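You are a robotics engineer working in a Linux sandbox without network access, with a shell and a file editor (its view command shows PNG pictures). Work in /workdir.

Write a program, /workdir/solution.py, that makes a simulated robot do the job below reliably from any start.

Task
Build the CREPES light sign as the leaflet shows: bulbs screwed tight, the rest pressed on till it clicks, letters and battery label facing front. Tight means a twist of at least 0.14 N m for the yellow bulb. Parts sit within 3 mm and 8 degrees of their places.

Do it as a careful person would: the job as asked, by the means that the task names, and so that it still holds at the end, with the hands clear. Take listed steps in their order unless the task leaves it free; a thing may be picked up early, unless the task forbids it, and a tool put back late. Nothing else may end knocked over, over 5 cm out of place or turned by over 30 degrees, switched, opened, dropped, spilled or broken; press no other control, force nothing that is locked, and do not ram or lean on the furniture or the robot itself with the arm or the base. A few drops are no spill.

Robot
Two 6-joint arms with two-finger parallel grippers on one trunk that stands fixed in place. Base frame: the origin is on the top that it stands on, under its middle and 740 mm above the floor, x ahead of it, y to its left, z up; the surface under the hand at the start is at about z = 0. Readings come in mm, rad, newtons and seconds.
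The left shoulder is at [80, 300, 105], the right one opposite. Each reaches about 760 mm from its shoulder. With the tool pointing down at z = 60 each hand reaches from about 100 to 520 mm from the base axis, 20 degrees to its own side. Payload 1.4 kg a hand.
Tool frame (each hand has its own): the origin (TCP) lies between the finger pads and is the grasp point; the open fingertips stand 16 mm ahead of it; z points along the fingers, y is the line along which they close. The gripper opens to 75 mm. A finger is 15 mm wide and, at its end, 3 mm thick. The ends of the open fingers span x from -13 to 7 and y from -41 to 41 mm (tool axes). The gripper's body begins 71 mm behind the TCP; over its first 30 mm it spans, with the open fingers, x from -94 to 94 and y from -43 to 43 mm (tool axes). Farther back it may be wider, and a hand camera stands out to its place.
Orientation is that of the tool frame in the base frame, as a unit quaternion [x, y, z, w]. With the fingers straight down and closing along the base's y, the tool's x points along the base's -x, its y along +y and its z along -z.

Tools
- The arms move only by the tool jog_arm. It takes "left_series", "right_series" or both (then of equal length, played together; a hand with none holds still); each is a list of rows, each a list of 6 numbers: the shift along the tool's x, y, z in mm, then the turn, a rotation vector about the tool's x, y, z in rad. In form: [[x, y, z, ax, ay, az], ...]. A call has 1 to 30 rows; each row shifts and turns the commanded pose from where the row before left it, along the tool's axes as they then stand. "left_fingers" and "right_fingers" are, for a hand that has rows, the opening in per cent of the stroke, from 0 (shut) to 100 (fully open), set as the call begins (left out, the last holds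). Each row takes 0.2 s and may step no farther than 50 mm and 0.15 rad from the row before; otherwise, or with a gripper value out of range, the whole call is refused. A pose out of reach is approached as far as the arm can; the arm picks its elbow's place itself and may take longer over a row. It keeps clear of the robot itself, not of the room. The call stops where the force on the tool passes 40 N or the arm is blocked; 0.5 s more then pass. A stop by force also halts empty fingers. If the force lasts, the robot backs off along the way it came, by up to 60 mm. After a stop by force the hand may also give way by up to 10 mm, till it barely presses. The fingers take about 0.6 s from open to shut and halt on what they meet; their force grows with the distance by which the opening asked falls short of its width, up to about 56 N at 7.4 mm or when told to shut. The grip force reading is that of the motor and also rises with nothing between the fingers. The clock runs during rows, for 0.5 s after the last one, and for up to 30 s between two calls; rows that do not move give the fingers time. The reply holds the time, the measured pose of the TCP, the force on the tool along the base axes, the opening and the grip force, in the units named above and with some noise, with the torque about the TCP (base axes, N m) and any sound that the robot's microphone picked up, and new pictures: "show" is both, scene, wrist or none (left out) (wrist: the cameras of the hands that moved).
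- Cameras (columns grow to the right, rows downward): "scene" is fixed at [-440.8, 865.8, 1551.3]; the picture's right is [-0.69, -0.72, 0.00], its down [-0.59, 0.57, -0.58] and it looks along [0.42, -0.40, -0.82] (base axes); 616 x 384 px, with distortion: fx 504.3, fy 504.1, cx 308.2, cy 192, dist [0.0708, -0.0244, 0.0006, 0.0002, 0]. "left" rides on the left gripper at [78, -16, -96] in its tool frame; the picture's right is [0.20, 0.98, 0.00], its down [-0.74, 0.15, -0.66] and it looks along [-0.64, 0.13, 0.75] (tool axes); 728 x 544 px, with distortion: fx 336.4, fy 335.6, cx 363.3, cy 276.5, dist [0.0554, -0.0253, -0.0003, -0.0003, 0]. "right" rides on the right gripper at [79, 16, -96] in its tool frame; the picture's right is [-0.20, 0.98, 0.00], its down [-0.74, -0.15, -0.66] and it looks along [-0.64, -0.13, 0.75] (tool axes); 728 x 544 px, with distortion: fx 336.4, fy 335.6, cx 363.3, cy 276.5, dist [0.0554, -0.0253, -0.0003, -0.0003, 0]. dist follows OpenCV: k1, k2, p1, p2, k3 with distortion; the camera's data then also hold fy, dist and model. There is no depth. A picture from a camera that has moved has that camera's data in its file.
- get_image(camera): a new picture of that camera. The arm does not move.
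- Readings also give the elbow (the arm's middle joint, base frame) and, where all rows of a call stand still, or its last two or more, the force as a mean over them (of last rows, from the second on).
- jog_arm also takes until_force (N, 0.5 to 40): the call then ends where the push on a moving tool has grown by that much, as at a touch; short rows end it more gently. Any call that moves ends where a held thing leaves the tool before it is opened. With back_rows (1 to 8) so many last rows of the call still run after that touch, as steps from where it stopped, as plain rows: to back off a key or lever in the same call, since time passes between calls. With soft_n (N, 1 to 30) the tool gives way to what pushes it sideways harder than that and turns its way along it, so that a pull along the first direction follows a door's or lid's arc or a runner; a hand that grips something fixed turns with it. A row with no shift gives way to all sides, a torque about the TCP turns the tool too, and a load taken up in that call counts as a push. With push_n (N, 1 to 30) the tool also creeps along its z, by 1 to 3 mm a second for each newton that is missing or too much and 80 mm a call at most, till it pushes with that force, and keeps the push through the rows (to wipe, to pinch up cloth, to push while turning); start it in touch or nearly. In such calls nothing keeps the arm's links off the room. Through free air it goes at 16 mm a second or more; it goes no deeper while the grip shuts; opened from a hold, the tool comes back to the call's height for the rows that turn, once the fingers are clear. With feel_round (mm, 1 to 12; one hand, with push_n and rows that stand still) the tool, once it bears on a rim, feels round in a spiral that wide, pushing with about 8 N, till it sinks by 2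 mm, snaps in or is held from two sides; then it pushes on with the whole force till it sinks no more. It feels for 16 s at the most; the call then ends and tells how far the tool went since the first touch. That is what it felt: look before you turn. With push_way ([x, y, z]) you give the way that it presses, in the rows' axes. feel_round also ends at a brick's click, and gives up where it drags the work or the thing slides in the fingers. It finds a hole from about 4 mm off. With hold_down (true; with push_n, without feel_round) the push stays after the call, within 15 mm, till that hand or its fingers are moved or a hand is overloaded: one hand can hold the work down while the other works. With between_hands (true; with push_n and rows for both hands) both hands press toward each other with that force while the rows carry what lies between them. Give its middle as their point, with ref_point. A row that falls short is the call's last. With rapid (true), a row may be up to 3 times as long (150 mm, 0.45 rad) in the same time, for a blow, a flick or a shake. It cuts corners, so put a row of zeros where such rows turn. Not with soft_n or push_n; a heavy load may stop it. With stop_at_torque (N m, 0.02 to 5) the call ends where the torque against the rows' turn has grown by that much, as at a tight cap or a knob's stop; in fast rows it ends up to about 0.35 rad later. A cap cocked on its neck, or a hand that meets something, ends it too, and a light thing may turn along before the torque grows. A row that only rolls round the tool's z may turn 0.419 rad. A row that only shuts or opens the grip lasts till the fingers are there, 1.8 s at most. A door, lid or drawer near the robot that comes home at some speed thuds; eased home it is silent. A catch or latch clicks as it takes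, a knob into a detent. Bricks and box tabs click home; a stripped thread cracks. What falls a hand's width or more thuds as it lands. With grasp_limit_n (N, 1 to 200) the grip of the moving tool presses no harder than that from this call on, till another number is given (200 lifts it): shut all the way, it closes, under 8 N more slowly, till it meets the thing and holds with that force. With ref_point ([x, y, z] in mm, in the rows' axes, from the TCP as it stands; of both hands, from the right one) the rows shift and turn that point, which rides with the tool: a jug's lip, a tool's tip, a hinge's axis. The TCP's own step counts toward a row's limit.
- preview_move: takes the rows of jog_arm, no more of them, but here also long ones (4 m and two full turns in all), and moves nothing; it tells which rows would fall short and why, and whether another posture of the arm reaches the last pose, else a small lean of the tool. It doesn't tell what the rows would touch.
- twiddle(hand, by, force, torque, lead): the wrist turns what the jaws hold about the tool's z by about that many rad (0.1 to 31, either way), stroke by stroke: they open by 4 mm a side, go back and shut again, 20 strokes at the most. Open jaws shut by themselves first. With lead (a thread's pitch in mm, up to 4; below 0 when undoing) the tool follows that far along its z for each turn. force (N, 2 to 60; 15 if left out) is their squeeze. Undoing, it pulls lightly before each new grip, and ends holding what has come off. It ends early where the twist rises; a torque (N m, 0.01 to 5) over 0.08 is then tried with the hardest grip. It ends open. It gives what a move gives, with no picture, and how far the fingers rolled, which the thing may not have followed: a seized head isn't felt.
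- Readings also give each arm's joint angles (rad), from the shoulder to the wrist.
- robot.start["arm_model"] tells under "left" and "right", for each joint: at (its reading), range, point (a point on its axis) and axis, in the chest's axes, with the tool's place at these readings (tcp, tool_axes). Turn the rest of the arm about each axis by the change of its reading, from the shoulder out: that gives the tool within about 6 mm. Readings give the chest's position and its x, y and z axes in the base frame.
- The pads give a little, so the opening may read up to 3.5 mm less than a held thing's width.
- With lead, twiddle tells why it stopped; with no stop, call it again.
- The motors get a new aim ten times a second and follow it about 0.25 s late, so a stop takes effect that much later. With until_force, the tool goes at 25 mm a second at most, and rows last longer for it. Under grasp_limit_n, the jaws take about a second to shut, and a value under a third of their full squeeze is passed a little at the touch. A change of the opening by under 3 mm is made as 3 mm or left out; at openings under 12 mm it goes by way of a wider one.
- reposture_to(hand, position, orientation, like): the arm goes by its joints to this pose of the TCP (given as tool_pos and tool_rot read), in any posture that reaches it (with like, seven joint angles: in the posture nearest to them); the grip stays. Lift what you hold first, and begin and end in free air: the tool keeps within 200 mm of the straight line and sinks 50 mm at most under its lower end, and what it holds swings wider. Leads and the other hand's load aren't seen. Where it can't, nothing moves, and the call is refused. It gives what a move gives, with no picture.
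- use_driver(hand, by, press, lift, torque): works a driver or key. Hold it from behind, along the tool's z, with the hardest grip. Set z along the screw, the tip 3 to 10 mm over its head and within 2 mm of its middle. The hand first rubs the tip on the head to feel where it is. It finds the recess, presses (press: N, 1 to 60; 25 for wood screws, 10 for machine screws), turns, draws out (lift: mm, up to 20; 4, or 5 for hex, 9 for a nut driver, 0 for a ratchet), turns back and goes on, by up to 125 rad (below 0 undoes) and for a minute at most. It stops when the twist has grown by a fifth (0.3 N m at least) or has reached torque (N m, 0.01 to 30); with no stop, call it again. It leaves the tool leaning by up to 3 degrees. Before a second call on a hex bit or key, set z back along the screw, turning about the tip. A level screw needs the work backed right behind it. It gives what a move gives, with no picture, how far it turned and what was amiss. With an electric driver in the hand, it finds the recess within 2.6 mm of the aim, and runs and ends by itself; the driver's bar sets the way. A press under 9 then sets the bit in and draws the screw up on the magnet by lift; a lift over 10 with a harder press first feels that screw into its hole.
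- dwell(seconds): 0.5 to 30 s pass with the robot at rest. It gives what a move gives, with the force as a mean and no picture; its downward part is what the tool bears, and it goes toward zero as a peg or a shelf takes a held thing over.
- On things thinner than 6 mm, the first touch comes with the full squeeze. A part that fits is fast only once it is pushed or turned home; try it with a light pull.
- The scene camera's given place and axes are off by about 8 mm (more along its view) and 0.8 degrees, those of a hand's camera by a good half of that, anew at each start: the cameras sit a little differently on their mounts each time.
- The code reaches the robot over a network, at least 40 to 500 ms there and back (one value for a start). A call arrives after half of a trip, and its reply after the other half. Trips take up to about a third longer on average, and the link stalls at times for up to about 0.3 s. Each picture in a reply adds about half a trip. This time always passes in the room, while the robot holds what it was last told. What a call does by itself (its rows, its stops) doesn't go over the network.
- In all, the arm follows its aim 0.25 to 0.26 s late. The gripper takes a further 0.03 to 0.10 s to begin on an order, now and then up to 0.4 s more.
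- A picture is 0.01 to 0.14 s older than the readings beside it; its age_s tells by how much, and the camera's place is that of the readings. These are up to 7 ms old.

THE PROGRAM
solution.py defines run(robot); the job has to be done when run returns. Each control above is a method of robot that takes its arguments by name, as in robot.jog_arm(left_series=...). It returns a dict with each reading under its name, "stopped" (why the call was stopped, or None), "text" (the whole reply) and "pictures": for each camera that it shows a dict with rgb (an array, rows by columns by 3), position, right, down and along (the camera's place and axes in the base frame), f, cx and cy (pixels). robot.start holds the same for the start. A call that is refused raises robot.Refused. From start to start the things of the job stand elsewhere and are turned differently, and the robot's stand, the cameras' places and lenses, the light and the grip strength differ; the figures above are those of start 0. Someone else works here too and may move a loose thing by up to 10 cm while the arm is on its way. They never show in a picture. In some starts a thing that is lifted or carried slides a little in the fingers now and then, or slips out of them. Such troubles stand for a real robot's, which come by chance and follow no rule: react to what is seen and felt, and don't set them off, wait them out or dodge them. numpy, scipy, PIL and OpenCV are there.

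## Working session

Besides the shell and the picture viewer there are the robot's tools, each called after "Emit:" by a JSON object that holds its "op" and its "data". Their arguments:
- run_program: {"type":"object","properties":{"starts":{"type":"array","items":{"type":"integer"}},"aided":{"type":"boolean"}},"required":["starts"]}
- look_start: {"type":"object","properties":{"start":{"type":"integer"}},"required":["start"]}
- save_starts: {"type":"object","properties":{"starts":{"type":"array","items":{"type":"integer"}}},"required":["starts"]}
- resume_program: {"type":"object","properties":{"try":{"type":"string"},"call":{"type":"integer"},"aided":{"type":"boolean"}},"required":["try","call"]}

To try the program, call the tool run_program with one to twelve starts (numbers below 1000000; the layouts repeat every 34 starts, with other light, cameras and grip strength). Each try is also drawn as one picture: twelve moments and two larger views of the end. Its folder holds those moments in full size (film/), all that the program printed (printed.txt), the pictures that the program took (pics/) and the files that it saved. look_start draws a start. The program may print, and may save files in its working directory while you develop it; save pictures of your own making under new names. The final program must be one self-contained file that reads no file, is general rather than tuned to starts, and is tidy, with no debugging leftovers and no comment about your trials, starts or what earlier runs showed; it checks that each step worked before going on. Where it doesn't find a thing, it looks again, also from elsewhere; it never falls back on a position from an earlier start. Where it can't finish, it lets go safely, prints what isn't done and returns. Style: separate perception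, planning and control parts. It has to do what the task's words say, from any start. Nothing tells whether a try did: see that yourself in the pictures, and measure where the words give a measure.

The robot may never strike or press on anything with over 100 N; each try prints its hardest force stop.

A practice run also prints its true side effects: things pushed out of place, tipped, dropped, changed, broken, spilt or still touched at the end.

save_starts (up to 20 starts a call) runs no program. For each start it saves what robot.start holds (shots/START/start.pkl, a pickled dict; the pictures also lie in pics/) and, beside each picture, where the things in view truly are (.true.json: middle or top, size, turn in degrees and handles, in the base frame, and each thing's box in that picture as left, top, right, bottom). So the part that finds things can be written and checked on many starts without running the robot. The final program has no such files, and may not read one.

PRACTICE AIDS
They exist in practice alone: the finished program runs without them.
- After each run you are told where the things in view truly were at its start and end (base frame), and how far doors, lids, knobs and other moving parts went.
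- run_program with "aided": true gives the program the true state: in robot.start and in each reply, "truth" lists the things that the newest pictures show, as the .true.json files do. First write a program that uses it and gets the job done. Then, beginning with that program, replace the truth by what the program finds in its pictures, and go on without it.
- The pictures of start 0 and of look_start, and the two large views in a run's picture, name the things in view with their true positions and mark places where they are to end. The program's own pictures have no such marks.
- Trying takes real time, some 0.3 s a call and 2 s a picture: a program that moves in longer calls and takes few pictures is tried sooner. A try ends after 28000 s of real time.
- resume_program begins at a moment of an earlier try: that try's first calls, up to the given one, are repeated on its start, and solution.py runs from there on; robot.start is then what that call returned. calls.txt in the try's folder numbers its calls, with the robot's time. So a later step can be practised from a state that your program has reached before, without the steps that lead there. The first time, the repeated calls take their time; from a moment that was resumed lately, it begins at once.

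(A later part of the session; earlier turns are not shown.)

View /workdir/pics/a.png

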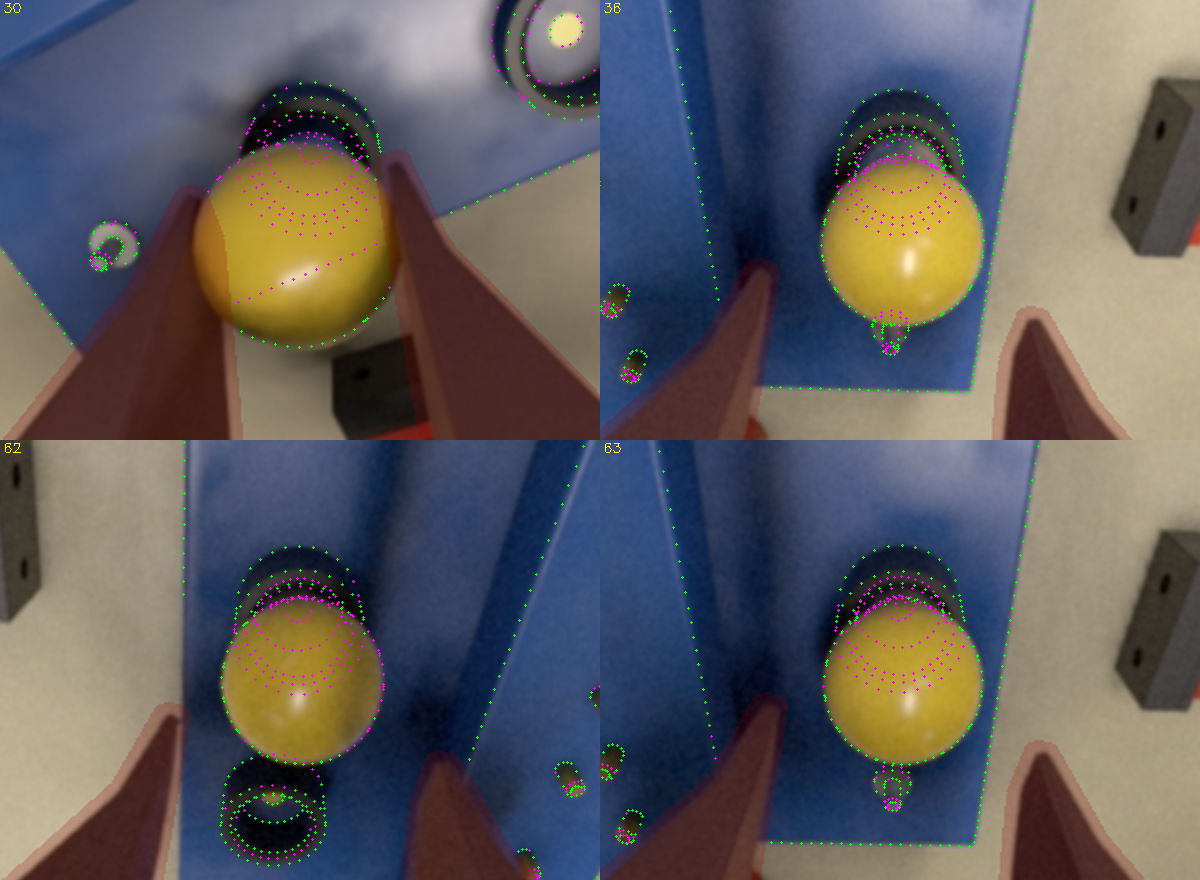

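```bash
cd /workdir && wc -l src/*.py && ls dev runs | head -80
```

```text
    13 src/00_head.py
   148 src/10_geometry.py
   192 src/20_solids.py
   108 src/30_parts.py
   228 src/40_vision.py
    74 src/42_search.py
   105 src/45_calibration.py
   157 src/55_grips.py
   108 src/60_space.py
   118 src/65_transfers.py
    77 src/66_strokes.py
    54 src/67_views.py
   135 src/70_rig.py
   259 src/75_eyes.py
   111 src/78_room.py
   190 src/80_moves.py
   158 src/81_scout.py
    80 src/82_fitting.py
    84 src/85_screwing.py
   170 src/90_job.py
  2569 total
dev:
__pycache__
ba0.py
build.py
c1.py
c2.py
ed.py
ex.py
finger.pkl
fits13.pkl
kin.py
lay.py
letters.pkl
mk.sh
mont.py
obs13.pkl
p1.py
q.py
rec.py
rp.py
s1.py
s2.py
s3.py
s4.py
sh.py
shape.py
sol.py
t1.py
t2.py
t3.py
t4.py
t5.py
t6.py
t7.py
trace.py
u.py
v1.py
w.py
x1.py
x2.py

runs:
003_start0
004_start13
005_start13
006_start10
006_start32
007_start0
007_start29
008_start0
008_start1
008_start10
008_start13
008_start19
008_start2
008_start22
008_start28
008_start3
008_start5
009_start0
009_start1
009_start13
009_start22
009_start3
009_start5
```

```bash
cd /workdir && cat src/0*.py src/10*.py src/20*.py src/30*.py 2>/dev/null
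```

```text
"""Builds the CREPES light sign: bulbs, dimmer knob, battery pack and letters, in the leaflet's order."""

from dataclasses import dataclass, field
from itertools import product

import cv2
import numpy as np
from numpy.linalg import norm
from scipy import ndimage
from scipy.spatial import ConvexHull
from scipy.spatial.transform import Rotation


# ----------------------------------------------------------------------------------------------
# Geometry and arm kinematics (mm, rad; poses are 4 x 4 matrices and may be stacked)
# ----------------------------------------------------------------------------------------------

HANDS = ("left", "right")
SIDE = {"left": 1.0, "right": -1.0}
OTHER = {"left": "right", "right": "left"}
UP = np.array([0.0, 0.0, 1.0])

ARM_FOOT = np.array([60.0, 300.0, 105.0])
SHOULDER_OFFSET, UPPER_ARM, FOREARM, FOREARM_BEND, WRIST_LINK = 20.0, 264.0, 252.2, 0.2402, 74.0
WRIST_TO_TCP = np.array([44.0, 0.0, 166.2])
# The joints' ranges, narrowed to keep off the stretched elbow, the wrist's singularity and the trunk.
JOINT_LOW = np.array([-1.9, -0.9, 0.42, -1.536, 0.35, -2.059])
JOINT_HIGH = np.array([1.9, 2.059, 2.8, 1.536, 2.79, 2.059])


def turn(axis, angle):
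    """Rotation matrices about a coordinate axis (0, 1 or 2)."""
    angle = np.asarray(angle, float)
    i, j = (axis + 1) % 3, (axis + 2) % 3
    out = np.zeros(angle.shape + (3, 3))
    out[..., axis, axis] = 1.0
    out[..., i, i] = out[..., j, j] = np.cos(angle)
    out[..., j, i] = np.sin(angle)
    out[..., i, j] = -np.sin(angle)
    return out


def pose(rotation=np.eye(3), position=(0.0, 0.0, 0.0)):
    rotation, position = np.asarray(rotation, float), np.asarray(position, float)
    out = np.zeros(np.broadcast_shapes(rotation.shape[:-2], position.shape[:-1]) + (4, 4))
    out[..., :3, :3], out[..., :3, 3], out[..., 3, 3] = rotation, position, 1.0
    return out


def shift(x, y, z):
    return pose(position=(x, y, z))


def inverse(frame):
    rotation = np.swapaxes(frame[..., :3, :3], -1, -2)
    return pose(rotation, -np.einsum("...ij,...j->...i", rotation, frame[..., :3, 3]))


def carry(frame, points):
    """Points (..., n, 3) or one point, taken through one pose or a stack of poses."""
    points = np.asarray(points, float)
    if points.ndim == 1:
        return frame[..., :3, :3] @ points + frame[..., :3, 3]
    return points @ np.swapaxes(frame[..., :3, :3], -1, -2) + frame[..., None, :3, 3]


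def on_table(x, y, yaw):
    x, y = np.broadcast_arrays(x, y)
    return pose(turn(2, yaw), np.stack([x, y, np.zeros(x.shape)], -1))


def heading(frame):
    return np.arctan2(frame[..., 1, 0], frame[..., 0, 0])


def to_step(frame):
    """A pose as six numbers: shift, then rotation vector."""
    turns = Rotation.from_matrix(frame[..., :3, :3].reshape(-1, 3, 3)).as_rotvec()
    return np.concatenate([frame[..., :3, 3], turns.reshape(frame.shape[:-2] + (3,))], -1)


def from_step(step):
    return pose(Rotation.from_rotvec(step[3:]).as_matrix(), step[:3])


def blend(start, end, share):
    """The pose that share of the way along the straight line and the shortest turn."""
    return start @ from_step(share * to_step(inverse(start) @ end))


def apart(a, b):
    """Distance and angle between two poses."""
    step = to_step(inverse(a) @ b)
    return np.linalg.norm(step[:3]), np.linalg.norm(step[3:])


def unit(vectors):
    vectors = np.asarray(vectors, float)
    return vectors / np.maximum(np.linalg.norm(vectors, axis=-1, keepdims=True), 1e-9)


def wrap(angle):
    return (angle + np.pi) % (2 * np.pi) - np.pi


def swing(source, target):
    """The smallest rotation that takes one direction to another."""
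    axis = np.cross(unit(source), unit(target))
    angle = np.arctan2(np.linalg.norm(axis), unit(source) @ unit(target))
    return Rotation.from_rotvec(unit(axis) * angle).as_matrix()


def arm_chain(hand, joints):
    """The tool pose, and a point on each joint's axis and that axis, for stacked joint angles."""
    side = SIDE[hand]
    q = np.moveaxis(np.asarray(joints, float), -1, 0)
    yaw = turn(2, -side * q[0])
    foot = np.broadcast_to(ARM_FOOT * [1, side, 1], yaw.shape[:-1])
    shoulder = foot + SHOULDER_OFFSET * yaw[..., 0]
    elbow = shoulder + UPPER_ARM * (yaw @ turn(1, q[1]))[..., 2]
    knuckle = elbow + FOREARM * (yaw @ turn(1, q[1] + q[2] - FOREARM_BEND))[..., 2]
    pitched = yaw @ turn(1, q[1] + q[2] + q[3])
    wrist = knuckle + WRIST_LINK * pitched[..., 2]
    tool = pitched @ turn(0, -side * (q[4] - np.pi / 2)) @ turn(2, -side * q[5])
    points = np.stack([foot, shoulder, elbow, knuckle, wrist, wrist], -2)
    axes = np.stack([-side * yaw[..., 2], yaw[..., 1], yaw[..., 1], yaw[..., 1],
                     -side * pitched[..., 0], -side * tool[..., 2]], -2)
    return pose(tool, wrist + tool @ WRIST_TO_TCP), points, axes


def arm_pose(hand, joints):
    return arm_chain(hand, joints)[0]


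def arm_joints(hand, tool):
    """Elbow-up joint angles for stacked tool poses; beyond reach the elbow bends the wrong way."""
    side = SIDE[hand]
    rotation = tool[..., :3, :3]
    wrist = tool[..., :3, 3] - rotation @ WRIST_TO_TCP - ARM_FOOT * [1, side, 1]
    yaw = np.arctan2(wrist[..., 1], wrist[..., 0])
    local = turn(2, -yaw) @ rotation
    sway = -np.arcsin(np.clip(local[..., 1, 2], -1, 1))
    pitch = np.arctan2(local[..., 0, 2], local[..., 2, 2])
    roll = np.arctan2(local[..., 1, 0], local[..., 1, 1])
    out = np.hypot(wrist[..., 0], wrist[..., 1]) - SHOULDER_OFFSET - WRIST_LINK * np.sin(pitch)
    high = wrist[..., 2] - WRIST_LINK * np.cos(pitch)
    cosine = (out ** 2 + high ** 2 - UPPER_ARM ** 2 - FOREARM ** 2) / (2 * UPPER_ARM * FOREARM)
    bend = np.arccos(np.clip(cosine, -1, 1)) - np.clip(cosine - 1, 0, 1)
    lift = np.arctan2(out, high) - np.arctan2(FOREARM * np.sin(bend), UPPER_ARM + FOREARM * np.cos(bend))
    elbow = bend + FOREARM_BEND
    return np.stack([-side * yaw, lift, elbow, wrap(pitch - lift - elbow), np.pi / 2 - side * sway, -side * roll], -1)


def foot_distance(points):
    """How far points lie, along the table, from the nearer arm's foot."""
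    return np.linalg.norm(points[..., None, :2] - ARM_FOOT[:2] * [[1, 1], [1, -1]], axis=-1).min(-1)


def joint_room(joints):
    """How far (rad) stacked joint angles stay from their limits."""
    return np.minimum(joints - JOINT_LOW, JOINT_HIGH - joints).min(-1)
# ----------------------------------------------------------------------------------------------
# Solid models
# ----------------------------------------------------------------------------------------------

NOTHING, BLUE, BLACK, RED, YELLOW, GREEN, PALE, BRASS, STEEL, TABLE = range(10)


class Outline:
    """A plane figure (outer loops counter-clockwise, holes clockwise) that tells what it covers."""

    SCALE = 4.0

    def __init__(self, loops):
        self.loops = [np.asarray(loop, float) for loop in loops]
        corners = np.concatenate(self.loops)
        self.low, self.high = corners.min(0), corners.max(0)
        size = np.ceil((self.high - self.low) * self.SCALE).astype(int) + 1
        self.mask = np.zeros(size[::-1], np.uint8)
        cv2.fillPoly(self.mask, [np.int32(np.round((loop - self.low) * self.SCALE)) for loop in self.loops], 1)

    def covers(self, a, b):
        col = np.round((a - self.low[0]) * self.SCALE).astype(int)
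        row = np.round((b - self.low[1]) * self.SCALE).astype(int)
        rows, cols = self.mask.shape
        within = (col >= 0) & (col < cols) & (row >= 0) & (row < rows)
        return within & (self.mask[row.clip(0, rows - 1), col.clip(0, cols - 1)] > 0)


def spaced(a, b, spacing):
    """Evenly spaced points on the segment from a to b, its ends left out."""
    count = max(1, int(round(np.linalg.norm(np.subtract(b, a)) / spacing)))
    return np.asarray(a) + np.outer((np.arange(count) + 0.5) / count, np.subtract(b, a))


def edge_rows(points, first, second, radius):
    """Rows of an edge table: the middle of the rounding, the two faces' normals and the radius."""
    points = np.atleast_2d(points)
    first, second = (np.broadcast_to(n, points.shape) for n in (first, second))
    agree = np.sum(first * second, 1, keepdims=True)
    middle = points - radius * (first + second) / (1 + agree)
    return np.hstack([middle, first, second, np.full_like(agree, radius)])


class Prism:
    """An outline drawn out along the z of its frame."""

    def __init__(self, loops, bottom, top, material, bevel=0.0, frame=np.eye(4)):
        self.outline, self.bottom, self.top = Outline(loops), bottom, top
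        self.material, self.bevel, self.frame = material, bevel, frame
        self.low, self.high = np.append(self.outline.low, bottom), np.append(self.outline.high, top)

    def holds(self, p):
        return self.outline.covers(p[:, 0], p[:, 1]) & (p[:, 2] >= self.bottom) & (p[:, 2] <= self.top)

    def edges(self, spacing):
        rows = []
        for loop in self.outline.loops:
            ends = np.roll(loop, -1, 0)
            normals = np.c_[unit(ends - loop)[:, ::-1] * [1, -1], np.zeros(len(loop))]
            for a, b, normal, before in zip(loop, ends, normals, np.roll(normals, 1, 0)):
                for z, cap in ((self.bottom, -UP), (self.top, UP)):
                    rows.append(edge_rows(spaced([*a, z], [*b, z], spacing), normal, cap, self.bevel))
                if np.cross(before, normal)[2] > 0:
                    upright = spaced([*a, self.bottom], [*a, self.top], spacing)
                    rows.append(edge_rows(upright, before, normal, self.bevel))
        return np.vstack(rows)


class Lathe:
    """A counter-clockwise (radius, height) profile turned about the z of its frame."""

    def __init__(self, profile, material, frame=np.eye(4)):
        self.outline, self.material, self.frame = Outline([profile]), material, frame
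        reach = self.outline.high[0]
        self.low = np.array([-reach, -reach, self.outline.low[1]])
        self.high = np.array([reach, reach, self.outline.high[1]])

    def holds(self, p):
        return self.outline.covers(np.hypot(p[:, 0], p[:, 1]), p[:, 2])

    def edges(self, spacing):
        profile = self.outline.loops[0]
        ends = np.roll(profile, -1, 0)
        normals = unit(ends - profile)[:, ::-1] * [1, -1]
        count = int(np.clip(2 * np.pi * self.high[0] / spacing, 12, 48))
        angles = 2 * np.pi * np.arange(count) / count

        def around(flat, offset=0.0):
            return turn(2, angles + offset) @ [flat[0], 0.0, flat[1]]

        rows, half = [], np.pi / count
        for a, b, normal, before in zip(profile, ends, normals, np.roll(normals, 1, 0)):
            if a[0] > 0 and before[0] * normal[1] - before[1] * normal[0] > 0:
                rows.append(edge_rows(around(a), around(before), around(normal), 0.0))
            if normal[0] > 0.1:
                for point in spaced(a, b, spacing):
                    rows.append(edge_rows(around(point), around(normal, -half), around(normal, half), 0.0))
        return np.vstack(rows)


class Hull:
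    """The convex hull of some points."""

    def __init__(self, points, material):
        self.hull, self.material, self.frame = ConvexHull(points), material, np.eye(4)
        self.low, self.high = self.hull.min_bound, self.hull.max_bound

    def holds(self, p):
        return np.all(p @ self.hull.equations[:, :3].T + self.hull.equations[:, 3] <= 0, 1)

    def edges(self, spacing):
        rows, normals = [], self.hull.equations[:, :3]
        for face, (corners, neighbours) in enumerate(zip(self.hull.simplices, self.hull.neighbors)):
            for k, other in enumerate(neighbours):
                if other > face and normals[face] @ normals[other] < 0.999:
                    a, b = self.hull.points[np.sort(np.delete(corners, k))]
                    rows.append(edge_rows(spaced(a, b, spacing), normals[face], normals[other], 0.0))
        return np.vstack(rows)


def rectangle(x0, x1, y0, y1):
    return [(x0, y0), (x1, y0), (x1, y1), (x0, y1)]


def box(x0, x1, y0, y1, z0, z1, material, bevel=0.0):
    return Prism([rectangle(x0, x1, y0, y1)], z0, z1, material, bevel)


def rod(x, y, radius, bottom, top, material, bore=0.0):
    return Lathe(rectangle(bore, radius, bottom, top), material, shift(x, y, 0))


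def pin(x, y, radius, bottom, top, material):
    profile = [(0, bottom), (radius, bottom), (radius, top - 1), (radius - 1, top), (0, top)]
    return Lathe(profile, material, shift(x, y, 0))


class Model:
    """A rigid thing: its edges for fitting to pictures and its voxels (1 mm) for sight lines."""

    def __init__(self, solids, spacing=3.0):
        self.solids = solids
        bounds = [carry(s.frame, list(product(*zip(s.low, s.high)))) for s in solids]
        self.low, self.high = np.vstack(bounds).min(0), np.vstack(bounds).max(0)
        self.middle = (self.low + self.high) / 2
        self.corners = np.array(list(product(*zip(self.low, self.high))))
        self.origin = np.floor(self.low) - 1
        self.voxels = np.zeros(np.ceil(self.high - self.origin).astype(int) + 1, np.uint8)
        tables = []
        for index, (solid, bound) in enumerate(zip(solids, bounds)):
            first = np.floor(bound.min(0) - self.origin).astype(int)
            last = np.ceil(bound.max(0) - self.origin).astype(int)
            for layer in range(first[2], last[2]):
                cells = np.mgrid[first[0]:last[0], first[1]:last[1], layer:layer + 1].reshape(3, -1).T
                filled = solid.holds(carry(inverse(solid.frame), cells + self.origin + 0.5))
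                self.voxels[tuple(cells[filled].T)] = solid.material
            rows, rotation = solid.edges(spacing), solid.frame[:3, :3]
            tables.append(np.c_[carry(solid.frame, rows[:, :3]), rows[:, 3:6] @ rotation.T,
                                rows[:, 6:9] @ rotation.T, rows[:, 9], np.full(len(rows), index)])
        table = np.vstack(tables)
        self.points, self.first, self.second = table[:, :3], table[:, 3:6], table[:, 6:9]
        self.radius, self.owner = table[:, 9:10], table[:, 10].astype(int)
        self.material = np.array([solid.material for solid in solids])[self.owner]
        self.sharp = np.sum(self.first * self.second, 1) < 0.75

    def material_at(self, points):
        cells = np.floor(points - self.origin).astype(np.int32)
        cells = np.clip(cells, 0, np.array(self.voxels.shape, np.int32) - 1)
        return self.voxels[cells[..., 0], cells[..., 1], cells[..., 2]]

    def first_hit(self, starts, directions):
        """The material that each ray meets first."""
        with np.errstate(divide="ignore", invalid="ignore"):
            a, b = (self.low - starts) / directions, (self.high - starts) / directions
        enter = np.maximum(np.nanmax(np.minimum(a, b), 1), 0.0)
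        length = np.nanmin(np.maximum(a, b), 1) - enter
        hit = np.zeros(len(starts), np.uint8)
        for begin in np.arange(0.0, 480.0, 30.0):
            open_ = np.flatnonzero((hit == NOTHING) & (length > begin))
            if not len(open_):
                break
            along = enter[open_, None] + begin + np.arange(0.5, 30.0, 1.5)
            met = self.material_at(starts[open_, None] + along[..., None] * directions[open_, None])
            hit[open_] = met[np.arange(len(open_)), (met > 0).argmax(1)]
        return hit

    def skin(self, spacing):
        """Points on the surface, about that far apart."""
        filled = self.voxels > 0
        cells = np.argwhere(filled & ~ndimage.binary_erosion(filled))
        _, keep = np.unique(cells // spacing, axis=0, return_index=True)
        return cells[keep] + self.origin + 0.5
# ----------------------------------------------------------------------------------------------
# The kit: shapes of its parts (origin under the middle, x to the reader's right, y to the back)
# ----------------------------------------------------------------------------------------------

WORD = "CREPES"
FRONT_ROW, BACK_ROW, LOW_STEP, HIGH_STEP = -40.0, 45.0, 30.5, 62.0
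SOCKETS, SHAFT, HOLDER = (-108.0, -36.0, 36.0, 108.0), -175.3, 179.0
LETTER_PLACES = 62.0 * (np.arange(6) - 2.5)
SOCKET_RIM, SHAFT_TOP, HOLDER_RIM, PEG_TOP = 49.4, 46.0, 52.6, 73.0
GLOBE_CENTRE, GLOBE_RADIUS = 46.5, 19.5
BLOCK_FLOOR, BLOCK_TOP = 4.0, 22.0
THREAD_START, THREAD_LENGTH, THREAD_PITCH = 41.5, 11.5, 3.6
KIT_COUNTS = {"bulb": len(SOCKETS), "knob": 1, "battery": 1, **{letter: WORD.count(letter) for letter in WORD}}


@dataclass(eq=False)
class Seat:
    """A part's place on the base, and how far over it the part first meets the base."""
    name: str
    kind: str
    frame: np.ndarray
    lead: float


def seats():
    """The seats in the leaflet's order; that of a bulb is where its thread begins."""
    return [*(Seat(f"bulb {number}", "bulb", shift(x, FRONT_ROW, THREAD_START), SOCKET_RIM - THREAD_START)
              for number, x in enumerate(SOCKETS, 1)),
            Seat("knob", "knob", shift(SHAFT, FRONT_ROW, 33.5), SHAFT_TOP - 33.5),
            Seat("battery", "battery", shift(HOLDER, FRONT_ROW, LOW_STEP), HOLDER_RIM - LOW_STEP),
            *(Seat(f"letter {number} ({letter})", letter, shift(x, BACK_ROW, HIGH_STEP), PEG_TOP - HIGH_STEP)
              for number, (letter, x) in enumerate(zip(WORD, LETTER_PLACES), 1))]


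def arc(x, y, rx, ry, first, last, count):
    angles = np.radians(np.linspace(first, last, count))
    return np.c_[x + rx * np.cos(angles), y + ry * np.sin(angles)]


def pen_stroke(path, width):
    aside = unit(np.gradient(path, axis=0, edge_order=2))[:, ::-1] * [1, -1] * width / 2
    return np.vstack([path + aside, (path - aside)[::-1]])


def glyph(letter):
    """The loops of a letter's red face, as (x, z) seen from the front."""
    stem = [(-23, 87), (-23, 17), (-11, 17), (-11, 44)]
    eye = np.vstack([[(-11, 75)], arc(1.6, 65.5, 9.5, 9.5, 90, -90, 9), [(-11, 56)]])
    return {
        "C": [pen_stroke(np.vstack([arc(0.9, 63, 18, 18, 42.5, 180, 10), arc(0.9, 40, 18, 18, 180, 317.5, 10)]), 12)],
        "E": [[(-22.4, 17), (22.4, 17), (22.4, 28.7), (-10.8, 28.7), (-10.8, 46.2), (16.2, 46.2), (16.2, 57.8),
               (-10.8, 57.8), (-10.8, 75.4), (22.4, 75.4), (22.4, 87), (-22.4, 87)]],
        "P": [np.vstack([stem, arc(1.6, 65.5, 21.5, 21.5, -90, 90, 13)]), eye],
        "R": [np.vstack([stem, [(-3.8, 44), (9, 17), (22.3, 17)], arc(1.6, 65.5, 21.5, 21.5, -70, 90, 12)]), eye],
        "S": [pen_stroke(np.vstack([arc(0, 66.3, 16.7, 14.7, 32.5, 245.5, 15),
                                    arc(0, 36.9, 16.7, 14.7, 65.5, -147.5, 15)]), 12)],
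    }[letter]


def letter_model(letter):
    face = Prism(glyph(letter), -10, 10, RED, frame=pose(turn(0, np.pi / 2)))
    return Model([box(-25, 25, -15, 15, 0, 17, BLACK, 0.6), face], 2.5)


def bulb_model():
    globe = arc(0, GLOBE_CENTRE, GLOBE_RADIUS, GLOBE_RADIUS, -39, 89.9, 13)
    globe[-1, 0] = 0.0
    return Model([Lathe([(0, 0), (6.7, 0), (12.95, 5.8), (12.95, 21.2), (0, 21.2)], STEEL),
                  Lathe(np.vstack([[(0, 21.2), (12.5, 21.2), (13.9, 29)], globe]), YELLOW)], 2.0)


def knob_model():
    return Model([Lathe([(0, 0), (14, 0), (14, 19.5), (12.5, 21), (0, 21)], PALE)], 1.8)


def battery_model():
    return Model([box(-20, 20, -14, 14, 0, 75, PALE, 2.0)], 2.5)


def base_model():
    ring = [(13.5, LOW_STEP), (18.5, LOW_STEP), (18.5, SOCKET_RIM), (15.1, SOCKET_RIM), (13.5, SOCKET_RIM - 1.5)]
    holder = [rectangle(-24.3, 24.3, -18.4, 18.4), rectangle(-20.4, 20.4, -14.3, 14.3)[::-1]]
    solids = [box(-210, 210, -74.9, 74.9, 0, LOW_STEP, BLUE, 1.5),
              box(-210, 210, 15, 74.9, LOW_STEP - 4, HIGH_STEP, BLUE, 1.5),
              Prism(holder, LOW_STEP, HOLDER_RIM, BLACK, 0.3, shift(HOLDER, FRONT_ROW, 0)),
              rod(SHAFT, FRONT_ROW, 6.8, LOW_STEP, 33.5, STEEL), pin(SHAFT, FRONT_ROW, 2.9, 33.5, SHAFT_TOP, STEEL)]
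    solids += [Lathe(ring, BLACK, shift(x, FRONT_ROW, 0)) for x in SOCKETS]
    solids += [rod(x, FRONT_ROW, 4, LOW_STEP - 1, 31, BRASS) for x in SOCKETS]
    solids += [pin(x + dx, BACK_ROW, 2.65, HIGH_STEP, PEG_TOP, BRASS) for x in LETTER_PLACES for dx in (-13, 13)]
    return Model(solids, 4.0)


# Sections of a finger in the tool frame: z, front x, back x, inner face, outer face at front and at back.
FINGER = [(16.2, 6.7, -5.5, 0.0, 2.8, 2.8), (-12.2, 8.3, -26.6, 0.0, 6.6, 2.5), (-54.6, 9.4, -65.8, 3.0, 23.2, 8.0)]
FINGER_ROOT = (-66.0, 10.0, -100.0, 0.0, 23.0, 12.0)
STROKE = 75.0


def finger_rings(sections, side):
    return np.array([[(front, side * inner, z), (front, side * thick, z), (back, side * thin, z),
                      (back, side * inner, z)] for z, front, back, inner, thick, thin in sections])


def fingers_model(sides, gap):
    rings = [finger_rings(FINGER, side) + [0, side * gap / 2, 0] for side in sides]
    model = Model([Hull(ring[k:k + 2].reshape(-1, 3), BLACK) for ring in rings for k in (0, 1)], 2.0)
    model.sharp[:] = False
    return model
```

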